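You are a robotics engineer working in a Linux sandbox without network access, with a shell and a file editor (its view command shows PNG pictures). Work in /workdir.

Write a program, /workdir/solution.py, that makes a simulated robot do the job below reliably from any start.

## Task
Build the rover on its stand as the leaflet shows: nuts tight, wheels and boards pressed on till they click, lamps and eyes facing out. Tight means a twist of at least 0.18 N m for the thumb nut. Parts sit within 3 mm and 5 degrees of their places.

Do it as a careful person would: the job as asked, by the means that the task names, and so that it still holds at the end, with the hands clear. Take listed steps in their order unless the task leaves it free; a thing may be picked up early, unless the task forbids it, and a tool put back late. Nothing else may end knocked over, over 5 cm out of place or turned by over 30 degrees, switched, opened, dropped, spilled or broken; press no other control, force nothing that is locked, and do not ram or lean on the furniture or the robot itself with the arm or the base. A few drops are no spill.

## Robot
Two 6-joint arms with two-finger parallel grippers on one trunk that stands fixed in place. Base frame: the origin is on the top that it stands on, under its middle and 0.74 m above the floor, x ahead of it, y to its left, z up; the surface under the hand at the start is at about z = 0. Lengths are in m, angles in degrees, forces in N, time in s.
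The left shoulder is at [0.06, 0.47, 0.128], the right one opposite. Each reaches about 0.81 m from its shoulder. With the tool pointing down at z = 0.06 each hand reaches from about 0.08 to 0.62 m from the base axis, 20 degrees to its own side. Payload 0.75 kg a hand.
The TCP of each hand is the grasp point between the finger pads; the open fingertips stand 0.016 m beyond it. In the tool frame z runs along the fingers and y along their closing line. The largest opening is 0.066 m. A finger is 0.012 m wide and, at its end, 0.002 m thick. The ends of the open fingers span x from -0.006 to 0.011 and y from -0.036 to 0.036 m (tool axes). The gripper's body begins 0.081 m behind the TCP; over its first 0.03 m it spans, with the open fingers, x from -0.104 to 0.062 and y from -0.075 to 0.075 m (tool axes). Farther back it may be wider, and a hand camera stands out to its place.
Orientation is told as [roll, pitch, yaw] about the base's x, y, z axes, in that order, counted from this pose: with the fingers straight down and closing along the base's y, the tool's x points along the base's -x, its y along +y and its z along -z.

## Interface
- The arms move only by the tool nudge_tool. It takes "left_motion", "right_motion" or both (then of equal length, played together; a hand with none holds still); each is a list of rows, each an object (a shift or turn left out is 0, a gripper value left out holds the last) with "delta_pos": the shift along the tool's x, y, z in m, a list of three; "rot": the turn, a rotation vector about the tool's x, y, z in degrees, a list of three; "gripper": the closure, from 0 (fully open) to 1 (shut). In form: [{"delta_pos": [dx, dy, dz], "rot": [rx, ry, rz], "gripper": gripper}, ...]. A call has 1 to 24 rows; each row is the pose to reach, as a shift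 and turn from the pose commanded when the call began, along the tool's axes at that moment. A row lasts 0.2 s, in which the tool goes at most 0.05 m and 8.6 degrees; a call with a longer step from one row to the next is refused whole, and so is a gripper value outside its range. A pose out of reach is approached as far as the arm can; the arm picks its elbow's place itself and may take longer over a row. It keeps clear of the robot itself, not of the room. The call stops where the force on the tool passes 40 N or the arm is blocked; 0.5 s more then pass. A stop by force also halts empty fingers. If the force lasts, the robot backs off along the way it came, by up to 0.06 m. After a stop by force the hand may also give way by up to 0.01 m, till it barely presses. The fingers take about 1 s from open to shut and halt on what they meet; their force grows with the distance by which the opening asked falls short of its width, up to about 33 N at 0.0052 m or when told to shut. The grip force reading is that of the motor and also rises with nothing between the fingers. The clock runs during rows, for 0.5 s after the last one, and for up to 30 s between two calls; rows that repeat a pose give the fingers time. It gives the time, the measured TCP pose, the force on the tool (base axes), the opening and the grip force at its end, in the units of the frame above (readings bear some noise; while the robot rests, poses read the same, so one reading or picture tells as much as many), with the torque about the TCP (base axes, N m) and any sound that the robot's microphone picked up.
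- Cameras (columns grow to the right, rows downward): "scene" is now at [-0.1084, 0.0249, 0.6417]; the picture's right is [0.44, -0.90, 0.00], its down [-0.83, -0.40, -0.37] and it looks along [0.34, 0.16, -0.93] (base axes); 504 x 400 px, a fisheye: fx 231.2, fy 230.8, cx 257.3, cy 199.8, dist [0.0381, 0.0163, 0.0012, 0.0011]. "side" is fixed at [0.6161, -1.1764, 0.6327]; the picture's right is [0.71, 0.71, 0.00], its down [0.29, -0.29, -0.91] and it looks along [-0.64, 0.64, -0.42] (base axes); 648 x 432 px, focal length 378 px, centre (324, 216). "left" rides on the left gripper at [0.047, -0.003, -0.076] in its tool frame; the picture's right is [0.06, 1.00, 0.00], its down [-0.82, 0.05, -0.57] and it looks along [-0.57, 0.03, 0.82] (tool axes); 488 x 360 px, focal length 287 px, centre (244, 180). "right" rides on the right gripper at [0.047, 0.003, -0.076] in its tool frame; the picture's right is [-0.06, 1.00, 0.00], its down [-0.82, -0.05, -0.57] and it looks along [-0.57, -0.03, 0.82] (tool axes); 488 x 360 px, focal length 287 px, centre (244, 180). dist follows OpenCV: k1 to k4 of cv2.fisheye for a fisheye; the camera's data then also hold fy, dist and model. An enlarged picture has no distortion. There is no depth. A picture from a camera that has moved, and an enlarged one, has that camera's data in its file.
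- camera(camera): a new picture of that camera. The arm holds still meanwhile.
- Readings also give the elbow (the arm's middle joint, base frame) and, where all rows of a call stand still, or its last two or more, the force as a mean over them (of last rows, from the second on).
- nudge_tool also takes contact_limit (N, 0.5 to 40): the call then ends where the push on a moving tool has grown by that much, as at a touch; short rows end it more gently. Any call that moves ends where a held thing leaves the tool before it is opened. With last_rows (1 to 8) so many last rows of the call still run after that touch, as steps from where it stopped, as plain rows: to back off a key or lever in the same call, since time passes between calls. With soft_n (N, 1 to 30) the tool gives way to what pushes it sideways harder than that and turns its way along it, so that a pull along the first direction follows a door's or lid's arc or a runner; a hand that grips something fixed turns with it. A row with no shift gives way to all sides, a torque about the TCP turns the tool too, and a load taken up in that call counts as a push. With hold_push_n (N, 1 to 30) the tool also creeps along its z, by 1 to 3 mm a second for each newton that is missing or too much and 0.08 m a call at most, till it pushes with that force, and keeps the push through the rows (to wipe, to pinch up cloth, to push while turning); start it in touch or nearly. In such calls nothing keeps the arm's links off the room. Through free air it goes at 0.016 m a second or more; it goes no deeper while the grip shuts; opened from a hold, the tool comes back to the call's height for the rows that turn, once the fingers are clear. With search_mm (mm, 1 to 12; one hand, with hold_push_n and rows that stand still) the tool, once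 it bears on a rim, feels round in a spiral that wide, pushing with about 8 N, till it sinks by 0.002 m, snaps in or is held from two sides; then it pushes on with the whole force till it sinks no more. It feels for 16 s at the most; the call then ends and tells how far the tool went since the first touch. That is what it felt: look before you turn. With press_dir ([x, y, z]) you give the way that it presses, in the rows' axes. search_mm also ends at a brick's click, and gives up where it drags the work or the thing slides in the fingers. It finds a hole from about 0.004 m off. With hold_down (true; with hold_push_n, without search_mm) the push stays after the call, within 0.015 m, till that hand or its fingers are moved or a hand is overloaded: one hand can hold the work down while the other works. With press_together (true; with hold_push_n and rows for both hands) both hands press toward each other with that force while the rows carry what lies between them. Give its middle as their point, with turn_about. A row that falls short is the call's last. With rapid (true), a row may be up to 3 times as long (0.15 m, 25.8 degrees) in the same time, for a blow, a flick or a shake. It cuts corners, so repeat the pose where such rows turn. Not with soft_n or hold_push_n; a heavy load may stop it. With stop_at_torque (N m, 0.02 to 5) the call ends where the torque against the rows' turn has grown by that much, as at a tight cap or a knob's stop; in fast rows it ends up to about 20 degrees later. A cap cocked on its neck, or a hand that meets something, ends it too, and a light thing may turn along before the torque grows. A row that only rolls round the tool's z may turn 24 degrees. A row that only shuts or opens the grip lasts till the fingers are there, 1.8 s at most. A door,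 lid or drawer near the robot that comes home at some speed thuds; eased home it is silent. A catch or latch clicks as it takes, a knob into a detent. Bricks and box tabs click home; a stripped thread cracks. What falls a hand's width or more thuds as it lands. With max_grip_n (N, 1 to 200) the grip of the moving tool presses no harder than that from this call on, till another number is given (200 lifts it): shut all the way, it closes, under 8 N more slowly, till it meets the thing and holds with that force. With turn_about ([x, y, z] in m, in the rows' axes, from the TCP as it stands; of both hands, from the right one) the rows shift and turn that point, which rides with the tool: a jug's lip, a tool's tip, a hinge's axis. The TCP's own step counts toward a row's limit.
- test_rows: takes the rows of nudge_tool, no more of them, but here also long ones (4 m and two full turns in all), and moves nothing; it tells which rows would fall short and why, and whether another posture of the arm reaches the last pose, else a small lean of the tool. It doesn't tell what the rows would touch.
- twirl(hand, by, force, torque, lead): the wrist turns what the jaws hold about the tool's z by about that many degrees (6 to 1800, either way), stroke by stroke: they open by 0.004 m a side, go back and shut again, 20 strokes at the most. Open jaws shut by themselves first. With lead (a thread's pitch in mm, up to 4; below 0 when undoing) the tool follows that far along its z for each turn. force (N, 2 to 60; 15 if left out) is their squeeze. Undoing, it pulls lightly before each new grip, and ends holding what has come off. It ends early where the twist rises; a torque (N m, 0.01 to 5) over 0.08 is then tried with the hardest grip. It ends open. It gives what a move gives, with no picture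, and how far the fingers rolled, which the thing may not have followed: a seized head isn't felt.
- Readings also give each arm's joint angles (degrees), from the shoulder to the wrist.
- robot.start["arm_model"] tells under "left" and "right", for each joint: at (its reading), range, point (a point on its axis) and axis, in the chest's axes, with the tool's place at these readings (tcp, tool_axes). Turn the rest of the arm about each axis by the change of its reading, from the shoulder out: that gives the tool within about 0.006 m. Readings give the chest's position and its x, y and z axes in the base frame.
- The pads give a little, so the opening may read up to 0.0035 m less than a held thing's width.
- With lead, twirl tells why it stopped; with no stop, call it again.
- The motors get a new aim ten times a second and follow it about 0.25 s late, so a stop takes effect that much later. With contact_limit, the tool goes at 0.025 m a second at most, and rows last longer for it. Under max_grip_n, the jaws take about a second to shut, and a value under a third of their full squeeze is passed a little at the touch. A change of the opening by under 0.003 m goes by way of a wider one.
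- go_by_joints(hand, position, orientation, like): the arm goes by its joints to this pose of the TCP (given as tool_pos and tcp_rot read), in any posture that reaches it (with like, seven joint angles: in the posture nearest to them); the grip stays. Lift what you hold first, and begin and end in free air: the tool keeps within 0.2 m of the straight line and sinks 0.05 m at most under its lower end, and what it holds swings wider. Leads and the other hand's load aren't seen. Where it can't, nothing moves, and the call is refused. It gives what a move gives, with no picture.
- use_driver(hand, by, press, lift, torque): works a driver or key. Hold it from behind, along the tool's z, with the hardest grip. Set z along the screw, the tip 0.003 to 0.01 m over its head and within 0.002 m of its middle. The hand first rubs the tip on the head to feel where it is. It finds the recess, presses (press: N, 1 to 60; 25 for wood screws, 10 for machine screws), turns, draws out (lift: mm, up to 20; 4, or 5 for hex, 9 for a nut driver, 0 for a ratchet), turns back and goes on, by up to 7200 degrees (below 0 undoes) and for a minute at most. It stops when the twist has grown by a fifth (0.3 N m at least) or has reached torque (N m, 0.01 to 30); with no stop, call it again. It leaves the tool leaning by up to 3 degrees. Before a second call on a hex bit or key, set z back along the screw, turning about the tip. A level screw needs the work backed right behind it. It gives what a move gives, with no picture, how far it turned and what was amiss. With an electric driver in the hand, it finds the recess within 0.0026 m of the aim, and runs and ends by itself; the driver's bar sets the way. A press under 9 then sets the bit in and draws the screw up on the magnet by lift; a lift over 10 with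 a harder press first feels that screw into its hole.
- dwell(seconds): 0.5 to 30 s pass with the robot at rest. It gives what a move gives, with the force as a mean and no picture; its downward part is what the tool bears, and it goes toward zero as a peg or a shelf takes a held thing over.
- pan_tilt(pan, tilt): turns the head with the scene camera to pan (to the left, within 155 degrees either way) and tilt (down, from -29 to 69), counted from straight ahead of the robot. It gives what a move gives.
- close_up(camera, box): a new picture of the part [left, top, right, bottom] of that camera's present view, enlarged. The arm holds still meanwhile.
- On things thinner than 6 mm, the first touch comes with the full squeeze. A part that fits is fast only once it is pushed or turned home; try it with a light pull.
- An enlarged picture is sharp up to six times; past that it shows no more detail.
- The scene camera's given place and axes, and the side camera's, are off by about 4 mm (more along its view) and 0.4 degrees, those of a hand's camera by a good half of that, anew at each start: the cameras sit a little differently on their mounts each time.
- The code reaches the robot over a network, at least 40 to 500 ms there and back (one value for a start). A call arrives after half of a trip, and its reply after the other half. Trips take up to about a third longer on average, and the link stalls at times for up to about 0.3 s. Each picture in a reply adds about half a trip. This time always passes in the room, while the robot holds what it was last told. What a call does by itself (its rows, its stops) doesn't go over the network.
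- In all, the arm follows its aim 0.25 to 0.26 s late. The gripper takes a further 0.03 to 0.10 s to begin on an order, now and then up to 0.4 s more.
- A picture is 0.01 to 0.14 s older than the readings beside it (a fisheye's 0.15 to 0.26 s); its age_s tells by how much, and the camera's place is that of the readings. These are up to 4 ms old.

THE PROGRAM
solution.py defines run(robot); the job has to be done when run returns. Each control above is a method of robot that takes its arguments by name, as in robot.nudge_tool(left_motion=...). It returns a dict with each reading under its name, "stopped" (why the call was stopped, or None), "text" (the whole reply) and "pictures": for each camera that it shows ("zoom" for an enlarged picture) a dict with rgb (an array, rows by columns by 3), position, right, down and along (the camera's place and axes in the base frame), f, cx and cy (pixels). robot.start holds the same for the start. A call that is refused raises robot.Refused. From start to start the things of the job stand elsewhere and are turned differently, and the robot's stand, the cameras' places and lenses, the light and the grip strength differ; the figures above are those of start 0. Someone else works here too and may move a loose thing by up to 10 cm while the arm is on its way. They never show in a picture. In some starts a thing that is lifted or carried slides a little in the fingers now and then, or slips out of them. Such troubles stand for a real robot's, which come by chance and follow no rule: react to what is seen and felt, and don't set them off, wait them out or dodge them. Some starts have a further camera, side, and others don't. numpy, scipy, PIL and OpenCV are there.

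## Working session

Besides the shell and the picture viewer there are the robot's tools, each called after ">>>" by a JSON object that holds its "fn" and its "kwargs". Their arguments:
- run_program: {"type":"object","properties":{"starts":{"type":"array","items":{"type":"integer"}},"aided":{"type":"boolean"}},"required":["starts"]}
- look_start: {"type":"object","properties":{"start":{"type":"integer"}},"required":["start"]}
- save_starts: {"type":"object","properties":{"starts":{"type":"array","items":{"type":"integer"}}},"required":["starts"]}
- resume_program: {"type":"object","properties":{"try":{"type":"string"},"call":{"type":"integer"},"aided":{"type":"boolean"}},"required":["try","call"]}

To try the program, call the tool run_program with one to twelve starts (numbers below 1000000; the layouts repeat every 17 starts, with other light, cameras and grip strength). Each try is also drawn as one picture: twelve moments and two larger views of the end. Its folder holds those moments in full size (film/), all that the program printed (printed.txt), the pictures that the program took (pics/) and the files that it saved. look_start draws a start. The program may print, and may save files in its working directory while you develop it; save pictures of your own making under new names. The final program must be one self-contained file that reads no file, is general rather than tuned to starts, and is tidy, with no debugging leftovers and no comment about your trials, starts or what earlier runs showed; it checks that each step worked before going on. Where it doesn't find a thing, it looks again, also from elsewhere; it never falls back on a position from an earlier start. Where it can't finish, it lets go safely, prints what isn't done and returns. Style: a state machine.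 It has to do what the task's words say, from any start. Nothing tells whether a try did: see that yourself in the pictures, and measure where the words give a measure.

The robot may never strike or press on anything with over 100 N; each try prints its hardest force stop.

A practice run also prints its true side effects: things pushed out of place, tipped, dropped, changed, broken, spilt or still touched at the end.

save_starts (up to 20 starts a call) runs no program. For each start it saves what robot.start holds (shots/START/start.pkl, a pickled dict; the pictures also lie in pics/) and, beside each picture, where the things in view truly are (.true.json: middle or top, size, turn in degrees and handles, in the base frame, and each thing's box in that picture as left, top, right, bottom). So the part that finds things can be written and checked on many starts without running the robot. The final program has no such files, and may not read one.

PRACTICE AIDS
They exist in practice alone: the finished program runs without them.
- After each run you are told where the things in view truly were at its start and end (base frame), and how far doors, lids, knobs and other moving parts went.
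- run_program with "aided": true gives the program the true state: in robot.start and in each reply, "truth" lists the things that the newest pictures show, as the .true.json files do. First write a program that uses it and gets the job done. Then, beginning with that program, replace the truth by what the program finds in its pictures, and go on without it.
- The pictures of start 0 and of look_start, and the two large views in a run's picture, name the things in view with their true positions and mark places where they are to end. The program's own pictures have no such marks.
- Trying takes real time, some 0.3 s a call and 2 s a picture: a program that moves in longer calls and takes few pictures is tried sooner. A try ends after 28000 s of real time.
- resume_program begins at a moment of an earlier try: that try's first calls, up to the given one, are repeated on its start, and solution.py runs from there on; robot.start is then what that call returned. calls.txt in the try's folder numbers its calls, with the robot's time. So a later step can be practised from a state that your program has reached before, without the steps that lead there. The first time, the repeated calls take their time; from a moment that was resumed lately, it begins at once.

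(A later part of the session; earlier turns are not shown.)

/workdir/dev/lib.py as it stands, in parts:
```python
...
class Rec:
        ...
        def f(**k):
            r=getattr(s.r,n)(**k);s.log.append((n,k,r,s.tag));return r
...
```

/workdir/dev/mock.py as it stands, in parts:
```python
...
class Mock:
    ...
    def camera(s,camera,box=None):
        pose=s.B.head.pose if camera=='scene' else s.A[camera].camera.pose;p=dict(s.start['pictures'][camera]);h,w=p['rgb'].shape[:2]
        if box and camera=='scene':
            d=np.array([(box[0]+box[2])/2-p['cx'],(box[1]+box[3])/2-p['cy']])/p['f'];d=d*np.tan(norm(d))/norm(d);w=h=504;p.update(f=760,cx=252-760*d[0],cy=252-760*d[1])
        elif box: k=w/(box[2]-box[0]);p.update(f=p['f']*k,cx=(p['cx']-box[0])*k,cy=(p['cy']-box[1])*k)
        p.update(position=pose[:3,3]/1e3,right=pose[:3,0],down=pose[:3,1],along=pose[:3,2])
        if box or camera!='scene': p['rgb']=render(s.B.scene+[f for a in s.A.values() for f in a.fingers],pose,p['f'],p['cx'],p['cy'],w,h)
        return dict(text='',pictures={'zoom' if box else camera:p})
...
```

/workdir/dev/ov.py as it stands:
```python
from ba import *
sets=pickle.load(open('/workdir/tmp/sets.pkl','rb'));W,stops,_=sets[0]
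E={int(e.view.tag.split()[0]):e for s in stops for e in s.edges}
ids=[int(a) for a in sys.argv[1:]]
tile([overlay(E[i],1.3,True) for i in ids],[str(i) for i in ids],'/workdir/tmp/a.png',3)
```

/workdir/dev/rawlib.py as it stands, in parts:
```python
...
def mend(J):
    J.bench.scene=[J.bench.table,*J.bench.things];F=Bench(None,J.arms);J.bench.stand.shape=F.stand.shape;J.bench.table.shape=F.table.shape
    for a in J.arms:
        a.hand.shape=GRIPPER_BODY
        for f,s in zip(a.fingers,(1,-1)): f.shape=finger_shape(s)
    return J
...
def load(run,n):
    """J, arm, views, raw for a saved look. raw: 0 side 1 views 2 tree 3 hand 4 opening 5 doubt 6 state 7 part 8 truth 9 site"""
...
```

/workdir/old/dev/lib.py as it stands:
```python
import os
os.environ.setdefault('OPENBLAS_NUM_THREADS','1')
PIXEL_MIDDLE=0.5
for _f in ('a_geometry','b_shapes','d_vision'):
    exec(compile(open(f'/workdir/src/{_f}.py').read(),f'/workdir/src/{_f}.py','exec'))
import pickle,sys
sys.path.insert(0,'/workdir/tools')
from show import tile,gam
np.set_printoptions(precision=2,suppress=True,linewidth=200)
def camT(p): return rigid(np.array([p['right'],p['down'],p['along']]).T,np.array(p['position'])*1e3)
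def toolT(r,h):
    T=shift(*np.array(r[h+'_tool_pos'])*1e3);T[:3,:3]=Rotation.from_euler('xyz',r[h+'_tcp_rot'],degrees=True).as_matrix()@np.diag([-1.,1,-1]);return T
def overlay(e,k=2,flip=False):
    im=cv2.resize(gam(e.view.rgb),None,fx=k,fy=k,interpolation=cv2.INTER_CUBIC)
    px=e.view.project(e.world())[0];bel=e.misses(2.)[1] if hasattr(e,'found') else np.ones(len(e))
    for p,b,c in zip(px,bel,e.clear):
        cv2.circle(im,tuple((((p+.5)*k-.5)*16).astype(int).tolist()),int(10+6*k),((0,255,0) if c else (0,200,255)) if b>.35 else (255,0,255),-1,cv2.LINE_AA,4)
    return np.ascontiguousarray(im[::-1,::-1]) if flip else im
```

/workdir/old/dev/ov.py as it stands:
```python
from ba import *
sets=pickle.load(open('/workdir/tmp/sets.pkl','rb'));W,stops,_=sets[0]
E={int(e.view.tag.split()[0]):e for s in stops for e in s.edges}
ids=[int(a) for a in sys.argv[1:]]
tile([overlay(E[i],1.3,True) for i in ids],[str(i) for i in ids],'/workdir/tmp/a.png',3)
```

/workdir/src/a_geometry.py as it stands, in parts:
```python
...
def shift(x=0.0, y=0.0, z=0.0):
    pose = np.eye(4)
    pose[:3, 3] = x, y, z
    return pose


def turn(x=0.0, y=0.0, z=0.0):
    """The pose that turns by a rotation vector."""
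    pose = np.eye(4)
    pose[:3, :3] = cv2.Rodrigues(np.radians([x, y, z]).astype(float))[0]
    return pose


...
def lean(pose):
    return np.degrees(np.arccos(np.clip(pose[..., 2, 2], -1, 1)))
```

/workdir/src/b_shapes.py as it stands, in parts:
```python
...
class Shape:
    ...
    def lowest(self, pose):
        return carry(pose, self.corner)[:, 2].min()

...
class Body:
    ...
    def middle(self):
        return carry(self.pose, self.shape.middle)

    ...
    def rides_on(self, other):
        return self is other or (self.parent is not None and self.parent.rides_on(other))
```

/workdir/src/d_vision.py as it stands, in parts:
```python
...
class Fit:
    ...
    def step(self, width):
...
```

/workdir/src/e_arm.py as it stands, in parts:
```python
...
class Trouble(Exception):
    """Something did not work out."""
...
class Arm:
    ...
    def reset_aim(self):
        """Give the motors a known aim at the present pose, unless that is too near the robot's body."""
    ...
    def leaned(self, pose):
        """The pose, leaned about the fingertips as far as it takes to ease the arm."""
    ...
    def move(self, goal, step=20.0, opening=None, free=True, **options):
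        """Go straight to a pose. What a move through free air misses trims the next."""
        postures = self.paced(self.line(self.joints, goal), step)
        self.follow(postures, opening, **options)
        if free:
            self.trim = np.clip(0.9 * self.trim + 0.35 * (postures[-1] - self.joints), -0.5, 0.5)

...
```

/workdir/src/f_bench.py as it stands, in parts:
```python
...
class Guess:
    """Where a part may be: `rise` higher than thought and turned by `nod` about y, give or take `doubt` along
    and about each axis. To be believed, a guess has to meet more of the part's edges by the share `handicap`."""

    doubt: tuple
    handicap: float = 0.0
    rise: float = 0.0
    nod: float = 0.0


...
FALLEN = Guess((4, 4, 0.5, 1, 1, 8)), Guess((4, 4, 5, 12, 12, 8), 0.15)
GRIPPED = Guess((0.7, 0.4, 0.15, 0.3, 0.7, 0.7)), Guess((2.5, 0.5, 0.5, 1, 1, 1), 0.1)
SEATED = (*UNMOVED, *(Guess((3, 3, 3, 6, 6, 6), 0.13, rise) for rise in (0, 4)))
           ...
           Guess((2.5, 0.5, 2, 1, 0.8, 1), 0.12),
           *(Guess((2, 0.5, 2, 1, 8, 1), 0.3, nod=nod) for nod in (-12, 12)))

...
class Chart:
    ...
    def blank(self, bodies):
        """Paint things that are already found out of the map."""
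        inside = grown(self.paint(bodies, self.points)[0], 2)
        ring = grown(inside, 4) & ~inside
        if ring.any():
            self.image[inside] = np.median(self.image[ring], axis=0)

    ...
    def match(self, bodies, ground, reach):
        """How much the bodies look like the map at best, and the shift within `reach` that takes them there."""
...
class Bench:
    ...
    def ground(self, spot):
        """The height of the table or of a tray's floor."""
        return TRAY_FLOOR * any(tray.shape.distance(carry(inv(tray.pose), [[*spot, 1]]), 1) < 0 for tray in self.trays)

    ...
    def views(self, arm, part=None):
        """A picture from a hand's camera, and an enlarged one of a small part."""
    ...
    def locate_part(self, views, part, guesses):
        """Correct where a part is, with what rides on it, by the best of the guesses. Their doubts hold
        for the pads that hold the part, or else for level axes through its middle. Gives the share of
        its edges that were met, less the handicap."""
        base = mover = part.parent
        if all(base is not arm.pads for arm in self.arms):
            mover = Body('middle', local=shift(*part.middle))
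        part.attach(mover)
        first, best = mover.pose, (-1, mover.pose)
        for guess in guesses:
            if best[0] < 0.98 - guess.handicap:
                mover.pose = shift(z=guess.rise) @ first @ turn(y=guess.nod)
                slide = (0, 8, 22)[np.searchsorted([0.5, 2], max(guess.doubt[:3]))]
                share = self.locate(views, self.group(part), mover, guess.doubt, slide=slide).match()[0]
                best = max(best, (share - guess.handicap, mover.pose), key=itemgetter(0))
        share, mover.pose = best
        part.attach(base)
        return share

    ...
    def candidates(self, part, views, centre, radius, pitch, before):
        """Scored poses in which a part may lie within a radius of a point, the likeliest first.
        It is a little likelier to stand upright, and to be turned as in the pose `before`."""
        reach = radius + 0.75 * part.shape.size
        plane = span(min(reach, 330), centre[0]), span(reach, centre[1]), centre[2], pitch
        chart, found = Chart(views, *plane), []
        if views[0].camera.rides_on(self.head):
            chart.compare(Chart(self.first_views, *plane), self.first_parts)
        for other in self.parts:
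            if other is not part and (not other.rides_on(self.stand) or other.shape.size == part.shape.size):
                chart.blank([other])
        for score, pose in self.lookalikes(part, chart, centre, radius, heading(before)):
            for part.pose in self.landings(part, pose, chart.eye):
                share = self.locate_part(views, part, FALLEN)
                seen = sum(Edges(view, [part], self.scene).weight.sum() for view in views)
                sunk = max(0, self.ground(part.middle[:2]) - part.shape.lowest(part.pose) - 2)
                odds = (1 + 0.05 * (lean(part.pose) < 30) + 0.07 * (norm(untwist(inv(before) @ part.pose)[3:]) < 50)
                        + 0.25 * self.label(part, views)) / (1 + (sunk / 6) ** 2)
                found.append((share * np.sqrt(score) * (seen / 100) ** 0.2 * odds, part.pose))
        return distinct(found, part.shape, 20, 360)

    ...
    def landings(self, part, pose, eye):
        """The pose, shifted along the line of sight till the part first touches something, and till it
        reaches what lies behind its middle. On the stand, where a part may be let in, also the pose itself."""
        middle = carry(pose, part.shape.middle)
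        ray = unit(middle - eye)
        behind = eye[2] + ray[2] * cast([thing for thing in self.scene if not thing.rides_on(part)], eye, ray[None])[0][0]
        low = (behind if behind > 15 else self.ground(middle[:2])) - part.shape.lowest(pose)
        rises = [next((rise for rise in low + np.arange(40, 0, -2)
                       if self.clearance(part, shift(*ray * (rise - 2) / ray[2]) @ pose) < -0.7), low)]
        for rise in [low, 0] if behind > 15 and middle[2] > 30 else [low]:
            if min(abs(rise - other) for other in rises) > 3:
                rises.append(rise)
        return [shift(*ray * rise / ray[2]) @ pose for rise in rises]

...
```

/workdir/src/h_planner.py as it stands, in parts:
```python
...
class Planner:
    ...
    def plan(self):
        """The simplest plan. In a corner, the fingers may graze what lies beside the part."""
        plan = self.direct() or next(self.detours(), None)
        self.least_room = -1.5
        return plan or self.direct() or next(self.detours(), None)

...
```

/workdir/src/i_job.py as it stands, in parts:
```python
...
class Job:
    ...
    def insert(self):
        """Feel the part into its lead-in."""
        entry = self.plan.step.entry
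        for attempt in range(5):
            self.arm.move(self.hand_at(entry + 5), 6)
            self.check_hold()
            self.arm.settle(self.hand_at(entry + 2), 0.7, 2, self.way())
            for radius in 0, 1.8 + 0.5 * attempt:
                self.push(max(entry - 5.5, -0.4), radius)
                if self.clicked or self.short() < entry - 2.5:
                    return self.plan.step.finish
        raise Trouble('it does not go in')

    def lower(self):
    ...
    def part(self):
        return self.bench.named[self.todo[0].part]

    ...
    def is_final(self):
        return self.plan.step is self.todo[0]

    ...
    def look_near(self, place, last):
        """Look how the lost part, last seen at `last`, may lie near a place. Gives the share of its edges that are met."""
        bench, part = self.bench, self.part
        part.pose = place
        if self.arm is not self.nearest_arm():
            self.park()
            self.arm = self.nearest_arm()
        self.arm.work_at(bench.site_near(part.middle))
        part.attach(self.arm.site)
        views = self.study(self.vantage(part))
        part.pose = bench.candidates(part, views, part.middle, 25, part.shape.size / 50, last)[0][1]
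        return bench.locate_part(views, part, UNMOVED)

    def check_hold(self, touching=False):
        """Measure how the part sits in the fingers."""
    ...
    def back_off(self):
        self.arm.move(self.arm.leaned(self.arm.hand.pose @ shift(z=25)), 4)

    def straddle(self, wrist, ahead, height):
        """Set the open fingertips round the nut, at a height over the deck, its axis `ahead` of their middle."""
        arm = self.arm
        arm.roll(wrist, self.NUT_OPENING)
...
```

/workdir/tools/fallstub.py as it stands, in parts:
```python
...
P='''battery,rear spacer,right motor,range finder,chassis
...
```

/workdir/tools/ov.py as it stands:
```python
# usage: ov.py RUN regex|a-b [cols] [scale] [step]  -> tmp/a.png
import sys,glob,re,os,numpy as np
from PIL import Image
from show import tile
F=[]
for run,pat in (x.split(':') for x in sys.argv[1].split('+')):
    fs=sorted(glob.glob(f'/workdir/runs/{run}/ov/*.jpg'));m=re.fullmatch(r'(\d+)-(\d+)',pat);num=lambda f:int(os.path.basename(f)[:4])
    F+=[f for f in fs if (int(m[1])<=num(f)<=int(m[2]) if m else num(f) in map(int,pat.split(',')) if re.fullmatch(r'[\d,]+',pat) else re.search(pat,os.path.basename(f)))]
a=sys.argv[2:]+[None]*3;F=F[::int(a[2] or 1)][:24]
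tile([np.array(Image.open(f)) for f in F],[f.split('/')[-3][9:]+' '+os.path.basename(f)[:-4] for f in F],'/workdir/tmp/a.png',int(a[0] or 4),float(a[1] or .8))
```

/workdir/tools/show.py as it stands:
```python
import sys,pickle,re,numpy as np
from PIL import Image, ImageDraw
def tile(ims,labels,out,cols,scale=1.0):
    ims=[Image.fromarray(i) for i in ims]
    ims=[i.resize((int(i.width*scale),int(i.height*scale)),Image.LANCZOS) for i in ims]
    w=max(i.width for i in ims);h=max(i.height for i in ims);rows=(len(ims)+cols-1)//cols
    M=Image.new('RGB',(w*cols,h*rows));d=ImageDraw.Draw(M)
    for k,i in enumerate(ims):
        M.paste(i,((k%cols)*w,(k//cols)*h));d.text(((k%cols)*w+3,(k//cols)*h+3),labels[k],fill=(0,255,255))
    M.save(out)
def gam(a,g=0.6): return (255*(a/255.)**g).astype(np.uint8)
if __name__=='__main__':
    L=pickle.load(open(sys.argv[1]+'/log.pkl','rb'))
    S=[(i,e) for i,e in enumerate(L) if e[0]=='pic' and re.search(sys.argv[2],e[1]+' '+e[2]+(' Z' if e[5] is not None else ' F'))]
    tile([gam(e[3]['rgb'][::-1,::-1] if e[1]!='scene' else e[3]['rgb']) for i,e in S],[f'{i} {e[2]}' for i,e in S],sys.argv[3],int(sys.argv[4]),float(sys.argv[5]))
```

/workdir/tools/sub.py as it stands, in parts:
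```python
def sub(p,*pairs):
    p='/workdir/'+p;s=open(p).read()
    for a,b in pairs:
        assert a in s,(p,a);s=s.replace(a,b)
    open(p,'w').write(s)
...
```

```bash
cd /workdir; cat dev/cand.py; python3 tools/ov.py '032_start41:48-56' 3 1.0
```

```text
# replays saved candidates() calls. usage: cand.py RUNGLOB [regex of part] [h]  (h: head only)
from rawlib import *
import lib
sys.path.insert(0,'/workdir/tools')
from show import tile
import json
def first_views(B,run):
    from PIL import Image
    fs=sorted(glob.glob(f'/workdir/runs/{run}/pics/*.json'));k=next(i for i,f in enumerate(fs) if 'scene' in f and 'zoom' in fs[i+1] and 'zoom' in fs[i+3]);P=[]
    for f in fs[k:k+4]:
        p=json.load(open(f));p['rgb']=np.array(Image.open(f[:-5]+'.png').convert('RGB'));P.append(p)
    B.first_views=[View(p,Body('zoom',B.head,inv(camera_pose(P[0]))@camera_pose(p))) for p in P[1:]]
    B.first_parts=[Body(p.name,None,B.packed(p),p.shape) for p in B.parts]
def one(f):
    run=f.split('/')[-3];J,a=pickle.load(open(f,'rb'));mend(J);B=J.bench;part,views=a[:2];head=views[0].camera.rides_on(B.head)
    if len(sys.argv)>2 and not re.search(sys.argv[2],part.name+f[-7:-3]) or (len(sys.argv)>3 and not head): return
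    if not getattr(B,'first_views',None): first_views(B,run);part.pose=a[5]
    elif hasattr(J,'entry_pose'): part.pose=J.entry_pose
    t=time.time();C=B.candidates(*a);im=gam(views[0].rgb)
    for (s,p),c in zip(C,((0,255,0),(255,0,255))):
        part.pose=p;e=Edges(views[0],[part],[part],3)
        for q in e.pixels: cv2.circle(im,tuple((q*16).astype(int).tolist()),8,c,-1,cv2.LINE_AA,4)
    name=f'{run[9:]} {f[-7:-3]} {part.name}'
    return name+(' H' if head else '  ')+' %.0fs '%(time.time()-t)+' '.join(' '.join(f'{s:.2f} {carry(p,part.shape.middle).round().astype(int)} {untwist(p)[3:].round().astype(int)};'.split()) for s,p in C[:2]),im,name
if __name__=='__main__':
    from multiprocessing import Pool
    with Pool(2) as P: O=[o for o in P.map(one,sorted(glob.glob(f'/workdir/runs/{sys.argv[1]}/raw/cand*.pk')),1) if o]
    for o in O: print(o[0])
    tile([o[1] for o in O[:24]],[o[2] for o in O[:24]],'/workdir/tmp/a.png',min(6,len(O)),.55 if len(O)>3 else 1)
```

View /workdir/tmp/a.png

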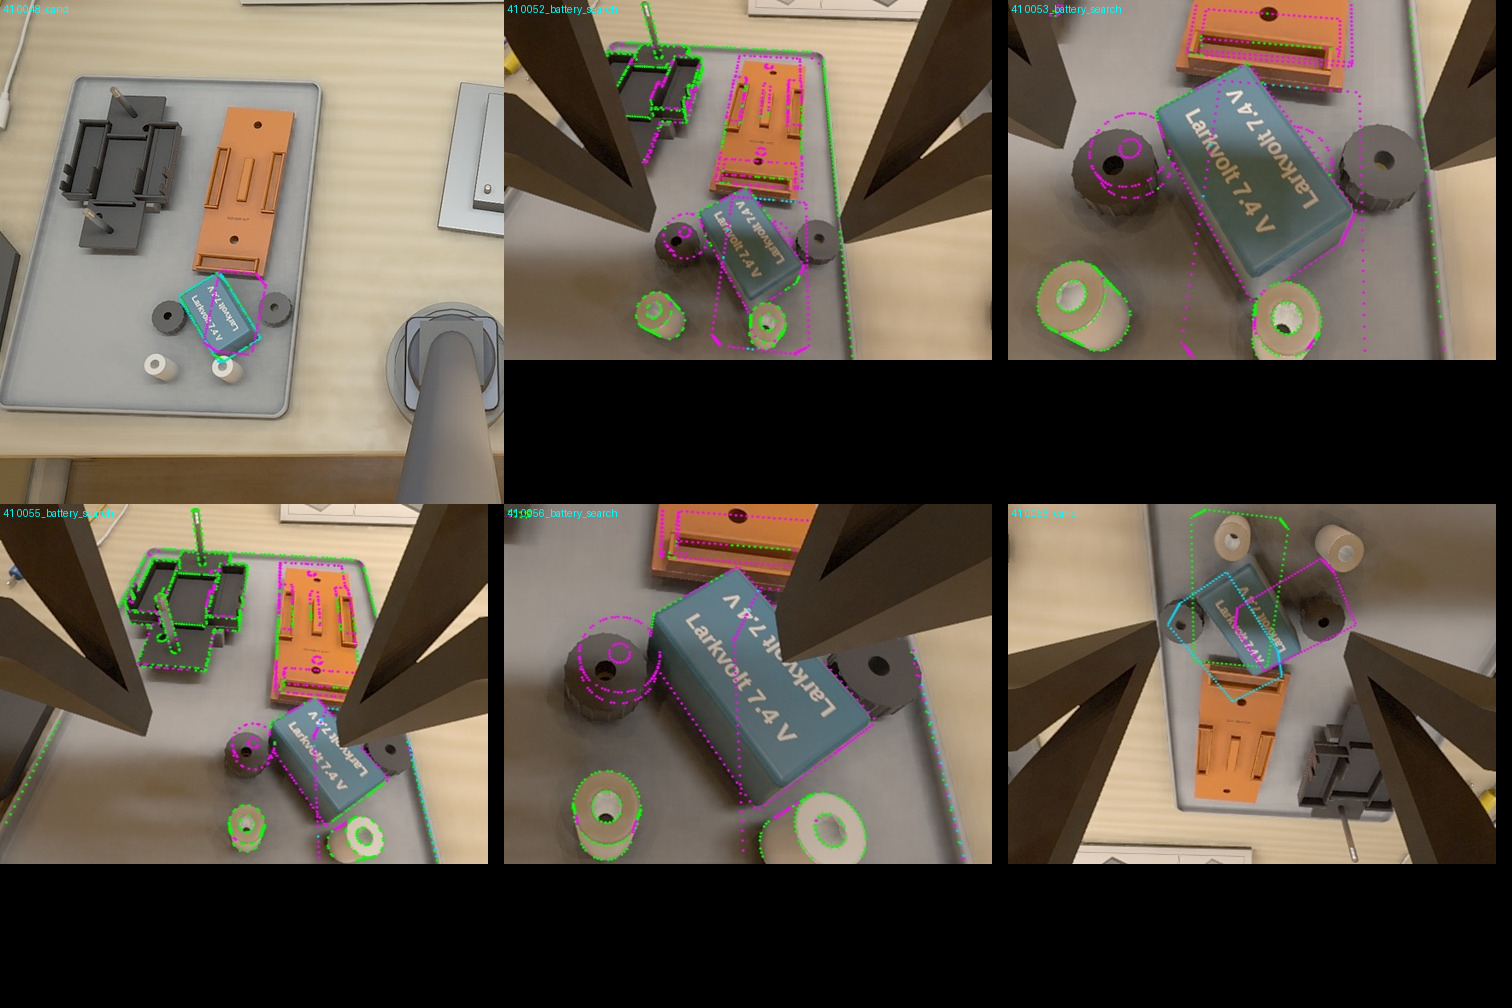

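```bash
cd /workdir; sed -n 30,36p runs/032_start41/calls.txt | cut -c1-200; ls runs/032_start41; python3 tools/b.py 032_start41 422 460 2>/dev/null | cut -c1-330 | head -50; echo; python3 tools/b.py 032_start42 556 612 | cut -c1-200 | tail -32
```

```text
30 35.5 s camera
31 35.9 s close_up
32 38.1 s nudge_tool
33 41.1 s nudge_tool
34 43.4 s nudge_tool
35 45.2 s nudge_tool
36 46.1 s go_by_joints
calls.txt
ck
film
film.png
log.txt
ov
pics
printed.txt
raw
solution.py
422 >> stops so far: 3, the hardest at 50 N | stopped in row 5 (left hand): the force on the tool passed its limit at 50 N (the readings are from after th
422 !! trouble Stopped stopped in row 5 (left hand): the force on the tool passed its limit at 50 N (the readings are from after the stop); the commanded 
422 == retreat front nut 
423 >> go_by_joints stops so far: 3, the hardest at 50 N
424 >> stops so far: 3, the hardest at 50 N
424 grip 39.6 -> 39.2 .1
425 >> stops so far: 3, the hardest at 50 N
425 mv z60 [2.1 1.2 -7.6] F [0 0 -6]
426 >> stops so far: 3, the hardest at 50 N
426 mv z190 [-1.1 .3 .1] F [0 -1 -5]
427 >> go_by_joints stops so far: 3, the hardest at 50 N
433 frame tray [.8 1.7 0 0 0 .2] m.66/362
433 refind frame tray [168.6 283.4 0] -1.6
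433 == choose front nut 
435 == acquaint front nut 
436 >> stops so far: 3, the hardest at 50 N
436 mv z140 [.3 0 -.9] F [3 -7 1]
437 left hand [4.5 .2 -.5 0 -.1 -.1] m.81/176
437 == choose front nut 
438 >> stops so far: 3, the hardest at 50 N
438 mv z190 [-2.7 -.7 -1.6] F [-7 0 -4]
439 >> go_by_joints stops so far: 3, the hardest at 50 N
441 == approach front nut l yaw 23>-2 tilt 38 w 25.2 lower
442 >> stops so far: 3, the hardest at 50 N
442 mv z47 [-.8 .7 -2] F [-1 -1 3]
444 left hand [.4 -.4 -1.5 .3 .1 .1] m.47/373
444 m.31/51 s[15.6 -85.9 0 .2 .6 25] 
444 !! trouble PartLost it is not where it was
444 == retreat front nut 
445 >> go_by_joints stops so far: 3, the hardest at 50 N
446 >> stops so far: 3, the hardest at 50 N
446 grip 66.0 -> 66.1 .1
447 >> left hand out of reach, approached as far as the arm can: row 6 (row 6: the arm would meet the robot's body; short by .005 m and .0 degrees) | stop
447 !! trouble Stopped out of reach
447 == retreat front nut 
448 >> go_by_joints stops so far: 3, the hardest at 50 N
449 >> stops so far: 3, the hardest at 50 N
449 grip 66.0 -> 66.1 .1
450 >> left hand out of reach, approached as far as the arm can: row 1 (row 1: the arm would meet the robot's body; short by .004 m and .0 degrees) | stop
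450 !! trouble Stopped out of reach
450 == retreat front nut 
451 >> go_by_joints stops so far: 3, the hardest at 50 N
452 >> stops so far: 3, the hardest at 50 N
452 grip 66.0 -> 66.1 .0
453 >> left hand out of reach, approached as far as the arm can: row 1 (row 1: the arm would meet the robot's body; short by .004 m and .0 degrees) | stop
453 !! trouble Stopped out of reach
453 == retreat front nut 
454 >> go_by_joints stops so far: 3, the hardest at 50 N
455 >> stops so far: 3, the hardest at 50 N
455 grip 66.0 -> 66.1 .0

584 left hand [-.4 -.1 0 0 .1 .2] m.58/38
584 m.79/162 s[-.8 -.7 3.3 -.2 -.2 .1] h[-.5 .2 -.4 -.1 -.3 -.1] 
584 == lower chassis 
585 mv z26 [-.1 -.6 3.8] F [-4 4 21]
587 left hand [-.3 -.3 .3 -.1 0 0] m.56/38
587 m.78/162 s[-.2 -.8 1.9 -.3 .3 .1] h[-.6 .1 -.4 -.1 .2 0] 
588 mv z33 [-.7 1.1 -1.3] F [0 0 -8]
589 mv z33 [-.3 .8 -.4] F [0 2 -7]
590 mv z33 [-.1 0 .7] F [0 2 -6]
591 wiggle .8 F [1 -4 -3]
592 mv z26 [1.1 -2.3 3.8] F [-2 2 21]
594 left hand [-.2 .1 .1 0 0 .1] m.57/36
594 m.74/162 s[1.4 -2.3 2.5 -.4 -1.2 -.1] h[-.5 .2 0 -.1 -.6 -.1] 
595 mv z33 [-1 -.2 -.6] F [-1 0 -8]
596 mv z33 [-.3 -.9 .5] F [-3 4 -2]
597 mv z33 [1 -.5 0] F [0 -2 3]
598 wiggle 1.5 F [4 -6 -2]
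599 mv z26 [1.1 -1.3 4.2] F [-3 6 22]
601 m.79/162 s[1.1 -1.2 2 -.4 .3 .3] h[-.6 .2 -.4 -.1 0 0] 
601 == release chassis 
603 grip 48.0 -> 47.8 .0
604 mv z55 [-.1 .8 -.7] F [-1 0 -6]
604 == inspect chassis 
606 mv z70 [1.1 .6 .5] F [1 0 -6]
608 mv z83 [.2 -1.2 .4] F [0 0 4]
609 left hand [-.2 -.2 .4 -.3 .2 .5] m.60/184
609 m.77/326 s[-.7 -.6 2.3 -.4 .9 .5] g1
609 !! trouble Trouble it sits askew
609 == retreat chassis 
611 grip 66.0 -> 65.5 .0
612 mv z108 [-.3 .2 -.5] F [0 -1 -4]
612 == choose chassis 
```

```bash
cd /workdir; python3 tools/b.py 032_start47 50 135 | cut -c1-190 | grep -v "left hand" | head -70; python3 tools/ov.py '032_start47:0072_cand|0075|0083|0103|0113|0177' 3 0.9
```

```text
51 mv z88 [-.4 1.4 .3] F [0 -1 4]
54 mv z88 [.4 .1 .4] F [1 -1 4]
56 candidates 56s .50 [79 164 11] [0 0 -19];
56 m.52/177 d[0 0 0 0 0 0] 
59 mv z88 [.4 .4 0] F [0 -1 2]
62 mv z88 [-1 .4 -.6] F [-1 -2 3]
64 candidates 48s .56 [79 164 11] [0 0 -18];
64 m.57/201 d[0 0 0 0 0 0] 
67 mv z88 [-.3 -.2 0] F [1 0 4]
70 mv z88 [-.8 -.1 0] F [0 0 4]
72 candidates 17s .50 [79 164 11] [0 0 -19];
72 m.54/195 d[0 0 0 0 0 0] 
72 TRUTH found [76 168 14] y-104 t31; [52 161 11] y-86 t0 model [79 164 11] h-18 t0
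72 == choose front nut 
74 == acquaint front nut 
75 mv z140 [-.7 -.4 0] F [1 0 -6]
76 == choose front nut 
78 == approach front nut l yaw 27>4 tilt 0 w 25.2 lower
79 mv z52 [.8 -.5 -.6] F [1 -1 4]
81 m.48/104 s[24.3 -48.1 .1 -.1 -.1 23.1] 
81 == take front nut 
82 mv z23 [.8 0 -.6] F [-1 0 4]
83 m.57/41 s[24 -48.4 .1 -.1 -.1 23.1] 
84 mv z23 [.5 1 -.6] F [0 7 0]
85 mv z10 [.1 .1 1.2] F [0 -1 3]
86 mv z10 [.3 .8 -.6] F [0 7 1]
87 grip 0 -> 24.8 33.1
89 m.34/77 s[23.8 -48.1 .1 -.1 0 23.2] h[-.6 -.1 .6 0 .4 0] 
90 mv z26 [-.2 0 -.2] F [-1 -2 -6]
90 == bring front nut 
90 TRUTH held [76 167 30] y-105 t30; [52 161 11] y-86 t0 model [78 163 27] [0 0 27]
91 mv z92 [1.1 .1 .1] F [0 0 4]
93 mv z40 [.7 -.6 .6] F [0 0 4]
95 m.37/85 s[.4 -.9 30.6 -.1 0 .1] h[-.6 -.2 .2 0 .6 0] 
95 == insert front nut 
96 mv z23 [.1 .6 .7] F [1 -1 4]
98 m.38/85 s[0 .7 13.6 -.1 -.1 .2] h[-.6 -.1 .2 0 .6 0] 
99 mv z20 [0 .6 -.5] F [0 -1 4]
100 mv z12 [-.1 -.1 -.8] F [-1 0 3]
103 m.35/91 s[.1 .7 9.2 .4 -.4 .2] h[-.5 -.1 7.5 0 .3 0] g5
103 !! trouble Trouble it is not seen in the fingers
103 == retreat front nut 
105 mv z15 [-1.2 .4 .2] F [-1 -1 -6]
105 == bring front nut 
105 TRUTH held [47 214 20] y-128 t30; [52 161 11] y-86 t0 model [49 210 24] [0 0 4]
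106 mv z85 [-.2 .3 0] F [0 -1 4]
108 mv z34 [-.5 -.2 .6] F [-1 0 3]
110 m.23/90 s[-.5 0 31.4 .2 -.1 -.2] h[-.5 -.1 7.4 0 .3 0] 
110 == insert front nut 
111 mv z16 [-.3 .6 -.7] F [-2 -1 4]
113 m.32/88 s[-.2 .4 12.8 .2 -.1 -.2] h[-.4 -.3 7.9 0 .2 0] 
114 mv z12 [.7 .4 .2] F [1 -2 3]
115 mv z12 [.4 -.2 -1.2] F [1 -5 -1]
116 mv z5 [.3 -.5 3.9] F [1 1 13]
119 m.26/86 s[.1 -.4 6.2 -.5 .3 0] h[-.5 0 7.5 0 .3 0] 
120 wiggle 1.8 F [1 -6 5]
121 mv z5 [-.4 -1.6 3.5] F [0 2 12]
124 m.28/85 s[-.5 -1.6 6 -.7 .1 0] h[-.5 0 7.4 0 .4 0] 
125 mv z16 [-.2 -.9 .7] F [0 0 -6]
127 m.29/88 s[-.2 -.9 13.4 -.5 .1 0] h[-.5 0 7 0 .4 0] 
128 mv z13 [-.2 -.8 -.4] F [0 3 1]
129 mv z13 [.2 .3 -.8] F [1 -8 -4]
130 mv z6 [.2 0 3] F [0 1 14]
133 m.28/85 s[0 -.1 6 -.2 0 .1] h[-.5 0 7.3 0 .4 0] 
134 wiggle 2.3 F [1 -6 4]
135 mv z5 [-.2 -.8 3.3] F [1 1 12]
```

View /workdir/tmp/a.png

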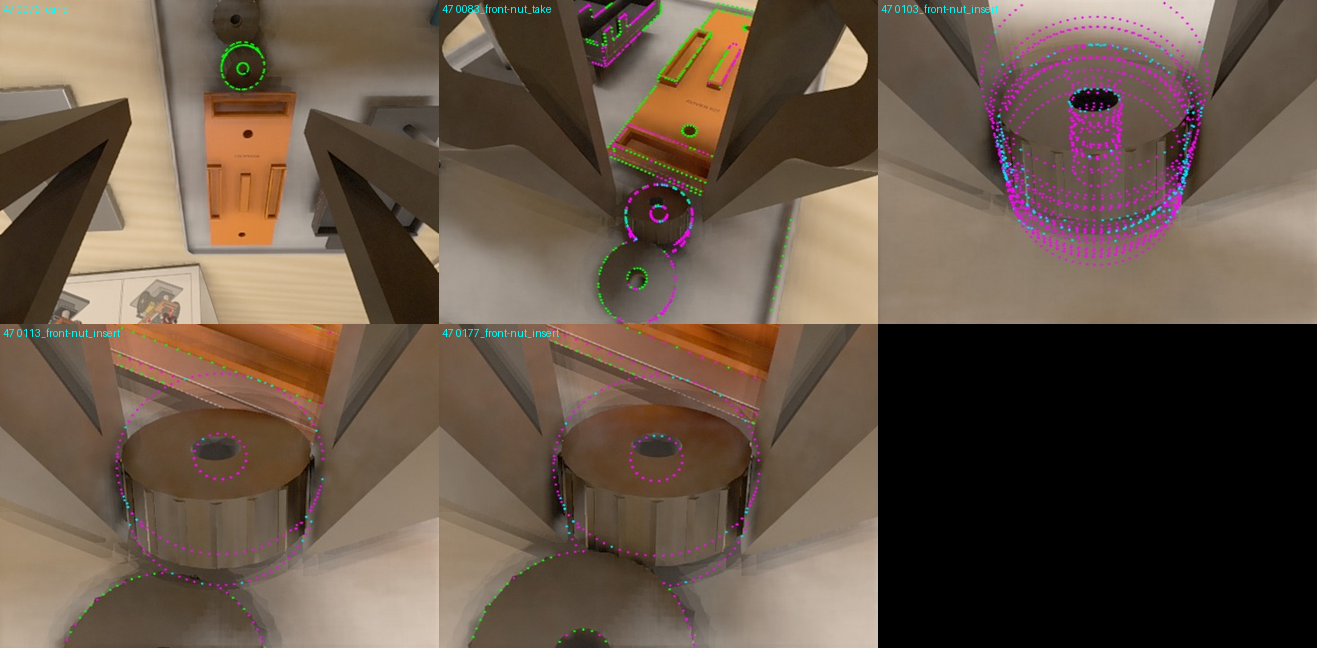

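```bash
cd /workdir; python3 tools/b.py 032_start46 198 475 | cut -c1-170 | grep -E "==|TRUTH|!!|grip|cand" | head -50; echo; python3 tools/b.py 032_start48 470 1195 | cut -c1-190 | grep -E "== (app|sea)|TRUTH|!!|grip 0|cand" | head -40;  echo; python3 tools/b.py 032_start43 226 450 | cut -c1-190 | grep -E "== (app|sea)|TRUTH|!!|grip 0|cand" | head -40
```

```text
198 candidates 23s .72 [161 -176 15] [-180 6 0]; .32 [148 -173 34] [69 61 -78]; .27 [179 -192 19] [-67 70 -72]; .14 [165 -192 35] [64 -74 -76];
198 TRUTH found model [161 -176 15] h-4 t180
198 == choose green board 
202 == acquaint green board 
204 == choose green board 
208 == approach green board r yaw -94>0 tilt 142 w 60 [163 -120 15]
211 == take green board 
222 grip 0 -> 59.0 27.0
224 !! trouble SiteLost the hand does not see what it should
224 == retreat green board 
226 grip 65.0 -> 65.0 .1
235 == choose green board 
237 == acquaint green board 
239 == choose green board 
243 == approach green board r yaw 87>-0 tilt 142 w 60 [103 -240 19]
246 == take green board 
251 grip 0 -> 59.0 26.1
254 == bring green board 
254 TRUTH held model [157 -191 30] [-180 9 1]
260 == insert green board 
268 == lower green board 
272 == release green board 
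274 grip 66.0 -> 65.8 .0
275 == inspect green board 
282 == choose green board 
286 == approach green board r yaw 1>-0 tilt 52 w 60 [110 -120 0]
289 == take green board 
294 grip 0 -> 58.9 26.3
297 == bring green board 
297 TRUTH held model [114 -242 35] [-71 66 -67]
302 == insert green board 
311 == lower green board 
315 == release green board 
317 grip 66.0 -> 66.0 .0
318 == inspect green board 
326 == choose green board 
328 == approach green board r yaw 90>177 tilt 0 w 29.6 lower
331 == take green board 
336 grip 0 -> 29.3 27.3
339 == bring green board 
339 TRUTH held model [110 -122 21] [-1 -1 -90]
344 == insert green board 
362 !! trouble Stopped stopped in row 6 (right hand): the force on the tool passed its limit at 40 N (the readings are from after the stop); the commanded
362 == retreat green board 
372 == bring green board 
372 TRUTH held model [339 -380 194] [0 0 -179]
377 == insert green board 
388 == lower green board 
392 == release green board 
394 grip 36.6 -> 36.3 .1

470 grip 0 -> .3 22.9
470 !! trouble Stopped test drop
481 == search rear nut 
483 candidates 14s .40 [84 146 11] [0 0 8];
491 candidates 63s .40 [78 150 23] [52 -79 52]; .18 [79 130 17] [8 124 123];
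499 candidates 36s .24 [94 128 17] [90 -8 -8];
499 TRUTH found [59 220 11] y-95 t0; [85 141 16] y-22 t90 model [79 150 23] h-112 t90
827 == approach rear nut l yaw 67>-0 tilt 90 w 25.2 [177 60 13]
834 grip 0 -> 22.7 33.2
837 TRUTH held [59 220 11] y-95 t0; [84 142 31] y-22 t90 model [83 145 38] [85 58 -84]
911 !! trouble Trouble it does not go in
913 TRUTH held [59 220 11] y-95 t0; [171 60 18] y-89 t90 model [171 61 25] [-127 0 127]
1024 == approach rear nut l yaw 8>-0 tilt 38 w 25.2 [171 60 0]
1031 grip 0 -> 23.2 32.5
1034 TRUTH held [59 220 11] y-95 t0; [172 59 26] y-88 t90 model [171 61 26] [114 8 -131]
1066 == approach rear nut l yaw -90>-5 tilt 0 w 25.2 lower
1073 grip 0 -> 22.6 33.0
1076 TRUTH held [59 220 11] y-95 t0; [171 58 21] y-22 t180 model [169 60 17] [2 3 -90]
1103 !! trouble Trouble it sits askew
1108 == approach rear nut l yaw -6>175 tilt 0 w 25.2 lower
1115 grip 0 -> 22.7 32.8
1118 TRUTH held [59 220 11] y-95 t0; [54 171 25] y63 t180 model [52 172 21] [1 -2 174]
1147 !! trouble Trouble it sits askew
1152 == approach rear nut l yaw -5>175 tilt 0 w 25.2 lower
1160 grip 0 -> 23.1 33.2
1163 TRUTH held [59 220 11] y-95 t0; [55 171 26] y-118 t180 model [53 171 22] [-1 2 175]
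1192 !! trouble Trouble it sits askew
1195 !! trouble SKIPPED rear nut

226 !! trouble PartLost it is not where it was
229 == search rear nut 
233 candidates 12s .53 [54 191 11] [0 0 4]; .34 [67 167 17] [-90 5 -5];
241 candidates 20s .57 [54 189 11] [0 0 3]; .17 [70 166 13] [5 125 126];
249 candidates 15s .74 [70 171 11] [0 0 4]; .23 [57 193 17] [-96 -47 -96];
249 TRUTH found [53 190 11] y-69 t0; [69 172 11] y-70 t0 model [70 171 11] h4 t0
251 == approach rear nut l yaw 4>4 tilt 0 w 25.2 lower
260 grip 0 -> 22.7 29.9
262 !! trouble SiteLost the hand does not see what it should
279 == approach rear nut l yaw 4>-176 tilt 0 w 25.2 lower
288 grip 0 -> 23.0 29.4
294 grip 0 -> .0 23.4
294 !! trouble Stopped test drop
305 == search rear nut 
307 candidates 12s .51 [54 192 17] [16 -89 16]; .49 [86 161 17] [-71 68 71];
315 candidates 14s .66 [56 191 16] [-12 89 12];
315 TRUTH found [50 191 16] y-76 t90; [86 161 16] y2 t90 model [56 191 16] h15 t90
325 == approach rear nut l yaw -164>-176 tilt 45 w 25.2 [68 184 4]
334 grip 0 -> 22.7 30.0
337 TRUTH held [49 193 31] y-73 t90; [86 161 16] y2 t90 model [56 193 32] [-13 89 13]
366 == approach rear nut l yaw 4>4 tilt 15 w 25.2 lower
370 !! trouble PartLost it is not where it was
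373 == search rear nut 
377 candidates 16s .64 [63 183 11] [0 0 4];
385 candidates 35s .81 [68 183 11] [0 0 3];
385 TRUTH found [62 183 11] y-65 t0; [86 161 16] y2 t90 model [68 183 11] h3 t0
387 == approach rear nut l yaw 4>4 tilt 15 w 25.2 lower
390 !! trouble PartLost it is not where it was
393 == search rear nut 
397 candidates 26s .66 [63 183 11] [0 0 4];
405 candidates 15s .81 [68 183 11] [0 0 3];
405 TRUTH found [62 183 11] y-65 t0; [86 161 16] y2 t90 model [68 183 11] h3 t0
407 == approach rear nut l yaw 4>4 tilt 15 w 25.2 lower
414 grip 0 -> 22.8 29.3
417 TRUTH held [63 185 27] y-64 t0; [86 161 16] y2 t90 model [69 185 26] [0 0 4]
```

```bash
cd /workdir; cp -r src old/src_032; cd tools; cat sub.py; cat > /tmp/e.py <<'EOF'
from sub import *
sub('f_bench','''`rise` higher than thought and turned by `nod` about y, give or take `doubt` along
    and about each axis. To be believed, a guess has to meet more of the part's edges by the share `handicap`."""''','''`rise` higher than thought and turned by `tilt` about x and y, give or take `doubt`
    along and about each axis. To be believed, a guess has to meet more of the part's edges by the share `handicap`."""''')
sub('f_bench','    nod: float = 0.0','    tilt: tuple = (0, 0)')
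sub('f_bench','0.3, nod=nod) for nod in','0.3, tilt=(0, nod)) for nod in')
sub('f_bench','turn(y=guess.nod)','turn(*guess.tilt)')
sub('f_bench','GRIPPED = ','LEANING = (*UNMOVED, *(Guess((3, 3, 3, 12, 12, 5), 0.15, 2, 25 * turn(z=angle)[:2, 0]) for angle in range(0, 360, 60)))\nGRIPPED = ')
sub('f_bench','''        for other in self.parts:
            if other is not part and (not other.rides_on(self.stand) or other.shape.size == part.shape.size):
                chart.blank([other])
''','''        others = [other for other in self.parts if other is not part]
        fit = Fit(views, others, [self.table, *self.sites, *others], {part: FLAT}, (4,))
        for other in others:
            if fit.match([other])[0] > 0.35 and (not other.rides_on(self.stand) or other.shape.size == part.shape.size):
                chart.blank([other])
''')
sub('f_bench','''        """The pose, shifted along the line of sight till the part first touches something, and till it
        reaches what lies behind its middle. On the stand, where a part may be let in, also the pose itself."""''','''        """The pose, shifted along the line of sight till the part first touches something, till it reaches what
        lies behind its middle, and down to the ground. Where a part may be let in, also the pose itself."""''')
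sub('f_bench','''        low = (behind if behind > 15 else self.ground(middle[:2])) - part.shape.lowest(pose)
''','''        lowest = self.ground(middle[:2]) - part.shape.lowest(pose)
        low = behind - part.shape.lowest(pose) if behind > 15 else lowest
''')
sub('f_bench','''for rise in [low, 0] if behind > 15 and middle[2] > 30 else [low]:''','''for rise in [low, lowest, 0] if behind > 15 and middle[2] > 30 else [low, lowest]:''')
sub('i_job','''        return bench.locate_part(views, part, UNMOVED)

    def check_hold''','''        return bench.locate_part(views, part, LEANING)

    def check_hold''')
sub('i_job','''        """Feel the part into its lead-in."""
        entry = self.plan.step.entry
        for attempt in range(5):''','''        """Feel the part into its lead-in. A part that is only set down may rest on whatever is there."""
        entry = self.plan.step.entry
        for attempt in range(5 if self.is_final() else 1):''')
sub('i_job','''        raise Trouble('it does not go in')
''','''        if self.is_final():
            raise Trouble('it does not go in')
        return 'release'
''')
sub('i_job','''        self.arm.move(self.arm.leaned(self.arm.hand.pose @ shift(z=25)), 4)
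''','''        try:
            self.arm.move(self.arm.leaned(self.arm.hand.pose @ shift(z=25)), 4)
        except Stopped:
            self.arm.reset_aim()
''')
EOF
python3 /tmp/e.py 2>&1 || PYTHONPATH=. python3 /tmp/e.py; cd ../dev; cat > lean.py <<'EOF'
from rawlib import *
def one(f):
    run=f.split('/')[-3];J,a=pickle.load(open(f,'rb'));mend(J);B=J.bench;part,views=a[:2]
    if views[0].camera.rides_on(B.head): return
    l=next(l for l in open(f'/workdir/runs/{run}/log.txt') if 'candidates' in l and int(l.split()[0])==int(f[-7:-3]))
    m,r=[np.array(x.split(),float) for x in re.findall(r'\[(.*?)\]',l)[:2]]
    part.pose=shift(*m)@turn(*r)@shift(*-part.shape.middle)
    s0=B.locate_part(views,part,UNMOVED);p0=part.pose;s1=B.locate_part(views,part,LEANING)
    return f'{run[9:]} {f[-7:-3]} {part.name} {s0:.2f} t{lean(p0):.0f} -> {s1:.2f} t{lean(part.pose):.0f} {part.middle.round()}' if s1>s0+.02 or s0<.62 else None
if __name__=='__main__':
    from multiprocessing import Pool
    with Pool(2) as P:
        for o in P.imap(one,sorted(glob.glob(f'/workdir/runs/{sys.argv[1]}/raw/cand*.pk'))):
            if o: print(o,flush=True)
EOF
time timeout 550 python3 lean.py '032_*'
```

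```text
def sub(p,*pairs):
    p='/workdir/'+p;s=open(p).read()
    for a,b in pairs:
        assert a in s,(p,a);s=s.replace(a,b)
    open(p,'w').write(s)
def between(p,a,b,new):
    p='/workdir/'+p;s=open(p).read();i=s.index(a);j=s.index(b,i+1) if b else len(s);open(p,'w').write(s[:i]+new+s[j:])
Traceback (most recent call last):
  File "/tmp/e.py", line 1, in <module>
    from sub import *
ModuleNotFoundError: No module named 'sub'Traceback (most recent call last):
  File "/tmp/e.py", line 2, in <module>
    sub('f_bench','''`rise` higher than thought and turned by `nod` about y, give or take `doubt` along
    ~~~^^^^^^^^^^^^^^^^^^^^^^^^^^^^^^^^^^^^^^^^^^^^^^^^^^^^^^^^^^^^^^^^^^^^^^^^^^^^^^^^^^^^^^^^^^^^^^^^
        and about each axis. To be believed, a guess has to meet more of the part's edges by the share `handicap`."""''','''`rise` higher than thought and turned by `tilt` about x and y, give or take `doubt`
        ^^^^^^^^^^^^^^^^^^^^^^^^^^^^^^^^^^^^^^^^^^^^^^^^^^^^^^^^^^^^^^^^^^^^^^^^^^^^^^^^^^^^^^^^^^^^^^^^^^^^^^^^^^^^^^^^^^^^^^^^^^^^^^^^^^^^^^^^^^^^^^^^^^^^^^^^^^^^^^^^^^^^^^^^^^^^^^^^^^^^^^^^^^^^^^^^^^^^^^^
        along and about each axis. To be believed, a guess has to meet more of the part's edges by the share `handicap`."""''')
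        ^^^^^^^^^^^^^^^^^^^^^^^^^^^^^^^^^^^^^^^^^^^^^^^^^^^^^^^^^^^^^^^^^^^^^^^^^^^^^^^^^^^^^^^^^^^^^^^^^^^^^^^^^^^^^^^^^^^^^^^
  File "/workdir/tools/sub.py", line 2, in sub
    p='/workdir/'+p;s=open(p).read()
                      ~~~~^^^
FileNotFoundError: [Errno 2] No such file or directory: '/workdir/f_bench'
multiprocessing.pool.RemoteTraceback: 
"""
Traceback (most recent call last):
  File "/workdir/dev/lean.py", line 8, in one
    s0=B.locate_part(views,part,UNMOVED);p0=part.pose;s1=B.locate_part(views,part,LEANING)
  File "/workdir/src/f_bench.py", line 260, in locate_part
    share = self.locate(views, self.group(part), mover, guess.doubt, slide=slide).match()[0]
            ~~~~~~~~~~~^^^^^^^^^^^^^^^^^^^^^^^^^^^^^^^^^^^^^^^^^^^^^^^^^^^^^^^^^^
  File "/workdir/dev/harness.py", line 30, in new
    if G.job is None: return old(self,*a,**k)
                             ~~~^^^^^^^^^^^^^
  File "/workdir/src/f_bench.py", line 240, in locate
    fit = Fit(wide, bodies, self.scene, {mover: doubt}, (12, 6, 4) if slide > 20 else (6, 4), slide)
  File "/workdir/src/d_vision.py", line 165, in __init__
    self.edges = [edges for edges in (Edges(view, bodies, scene) for view in views) if len(edges)]
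                                     ^^^^^^^^^^^^^^^^^^^^^^^^^^^^^^^^^^^^^^^^^^^^^^
  File "/workdir/src/d_vision.py", line 165, in <genexpr>
    self.edges = [edges for edges in (Edges(view, bodies, scene) for view in views) if len(edges)]
                                      ~~~~~^^^^^^^^^^^^^^^^^^^^^
  File "/workdir/src/d_vision.py", line 73, in __init__
    depth, which, solid, colour = (np.stack(np.split(a, 2)) for a in cast(scene, eye, rays))
                                                                     ~~~~^^^^^^^^^^^^^^^^^^
  File "/workdir/src/d_vision.py", line 40, in cast
    near = np.flatnonzero(Solid(*zip(body.shape.lo, body.shape.hi), None).hit(eye, way) < depth)
                                     ^^^^^^^^^^^^^
AttributeError: 'NoneType' object has no attribute 'lo'
"""

The above exception was the direct cause of the following exception:

Traceback (most recent call last):
  File "/workdir/dev/lean.py", line 13, in <module>
    for o in P.imap(one,sorted(glob.glob(f'/workdir/runs/{sys.argv[1]}/raw/cand*.pk'))):
             ~~~~~~^^^^^^^^^^^^^^^^^^^^^^^^^^^^^^^^^^^^^^^^^^^^^^^^^^^^^^^^^^^^^^^^^^^^
AttributeError: 'NoneType' object has no attribute 'lo'

real	0m1.271s
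user	0m1.042s
sys	0m0.198s
```

```bash
cd /workdir; cat >> tools/sub.py <<'EOF'
def ed(f,a,b): sub(f'src/{f}.py',(a,b))
EOF
sed -i 's/^sub(/ed(/' /tmp/e.py; cd tools; PYTHONPATH=. python3 /tmp/e.py; cd ../dev; cat rawlib.py | head -30
```

```text
import harness
from lib import *
_J={}
def loadck(f): return mend(pickle.load(open(f,'rb')))
def mend(J):
    J.bench.scene=[J.bench.table,*J.bench.things];F=Bench(None,J.arms);J.bench.stand.shape=F.stand.shape;J.bench.table.shape=F.table.shape
    for a in J.arms:
        a.hand.shape=GRIPPER_BODY
        for f,s in zip(a.fingers,(1,-1)): f.shape=finger_shape(s)
    return J
def raw(run,n): return pickle.load(open(f'/workdir/runs/{run}/raw/{n:04d}.pkl','rb'))
def load(run,n):
    """J, arm, views, raw for a saved look. raw: 0 side 1 views 2 tree 3 hand 4 opening 5 doubt 6 state 7 part 8 truth 9 site"""
    if run not in _J: _J[run]=loadck(sorted(glob.glob(f'/workdir/runs/{run}/ck/*.pkl'))[1])
    J=_J[run];r=raw(run,n);arm=next(a for a in J.arms if a.side==r[0])
    by={b.name:b for b in J.bench.things+[a.hand for a in J.arms]+[arm.pads]}
    for k,(p,l) in r[2].items(): by[k].parent=by.get(p);by[k].local=l
    for a in J.arms: a.hand.pose=a.home
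    arm.hand.pose=r[3];arm.set_opening(r[4]);arm.site=by.get(r[9]);V=[]
    for i,(png,f,c,l) in enumerate(r[1]):
        V.append(View(dict(rgb=cv2.imdecode(png,1),f=f,cx=c[0]+.5,cy=c[1]+.5),Body('zoom',arm.camera,l) if i else arm.camera,arm.fingers))
    return J,arm,V,r
def looks(run): return [int(os.path.basename(f)[:-4]) for f in sorted(glob.glob(f'/workdir/runs/{run}/raw/*.pkl'))]
NAMES={'chassis':'chassis','motor':'motor','wheel':'wheel','spacer':'spacer','battery':'battery','deck':'rover deck','nut':'nut','computer':'computer','green':'shield','bar':'light bar','finder':'finder','stand':'stand'}
def true_of(B,r,part):
    """truth entry of a part and the error of its middle against the truth, both relative to the stand"""
    key=next((v for k,v in NAMES.items() if k in part.name),None);T=r[8] or []
    st=[t for t in T if 'stand' in t['name']];c=[t for t in T if key and key in t['name']]
    if not st or not c: return None,None
    off=np.multiply(st[0]['centre'],1e3)-B.stand.middle
```

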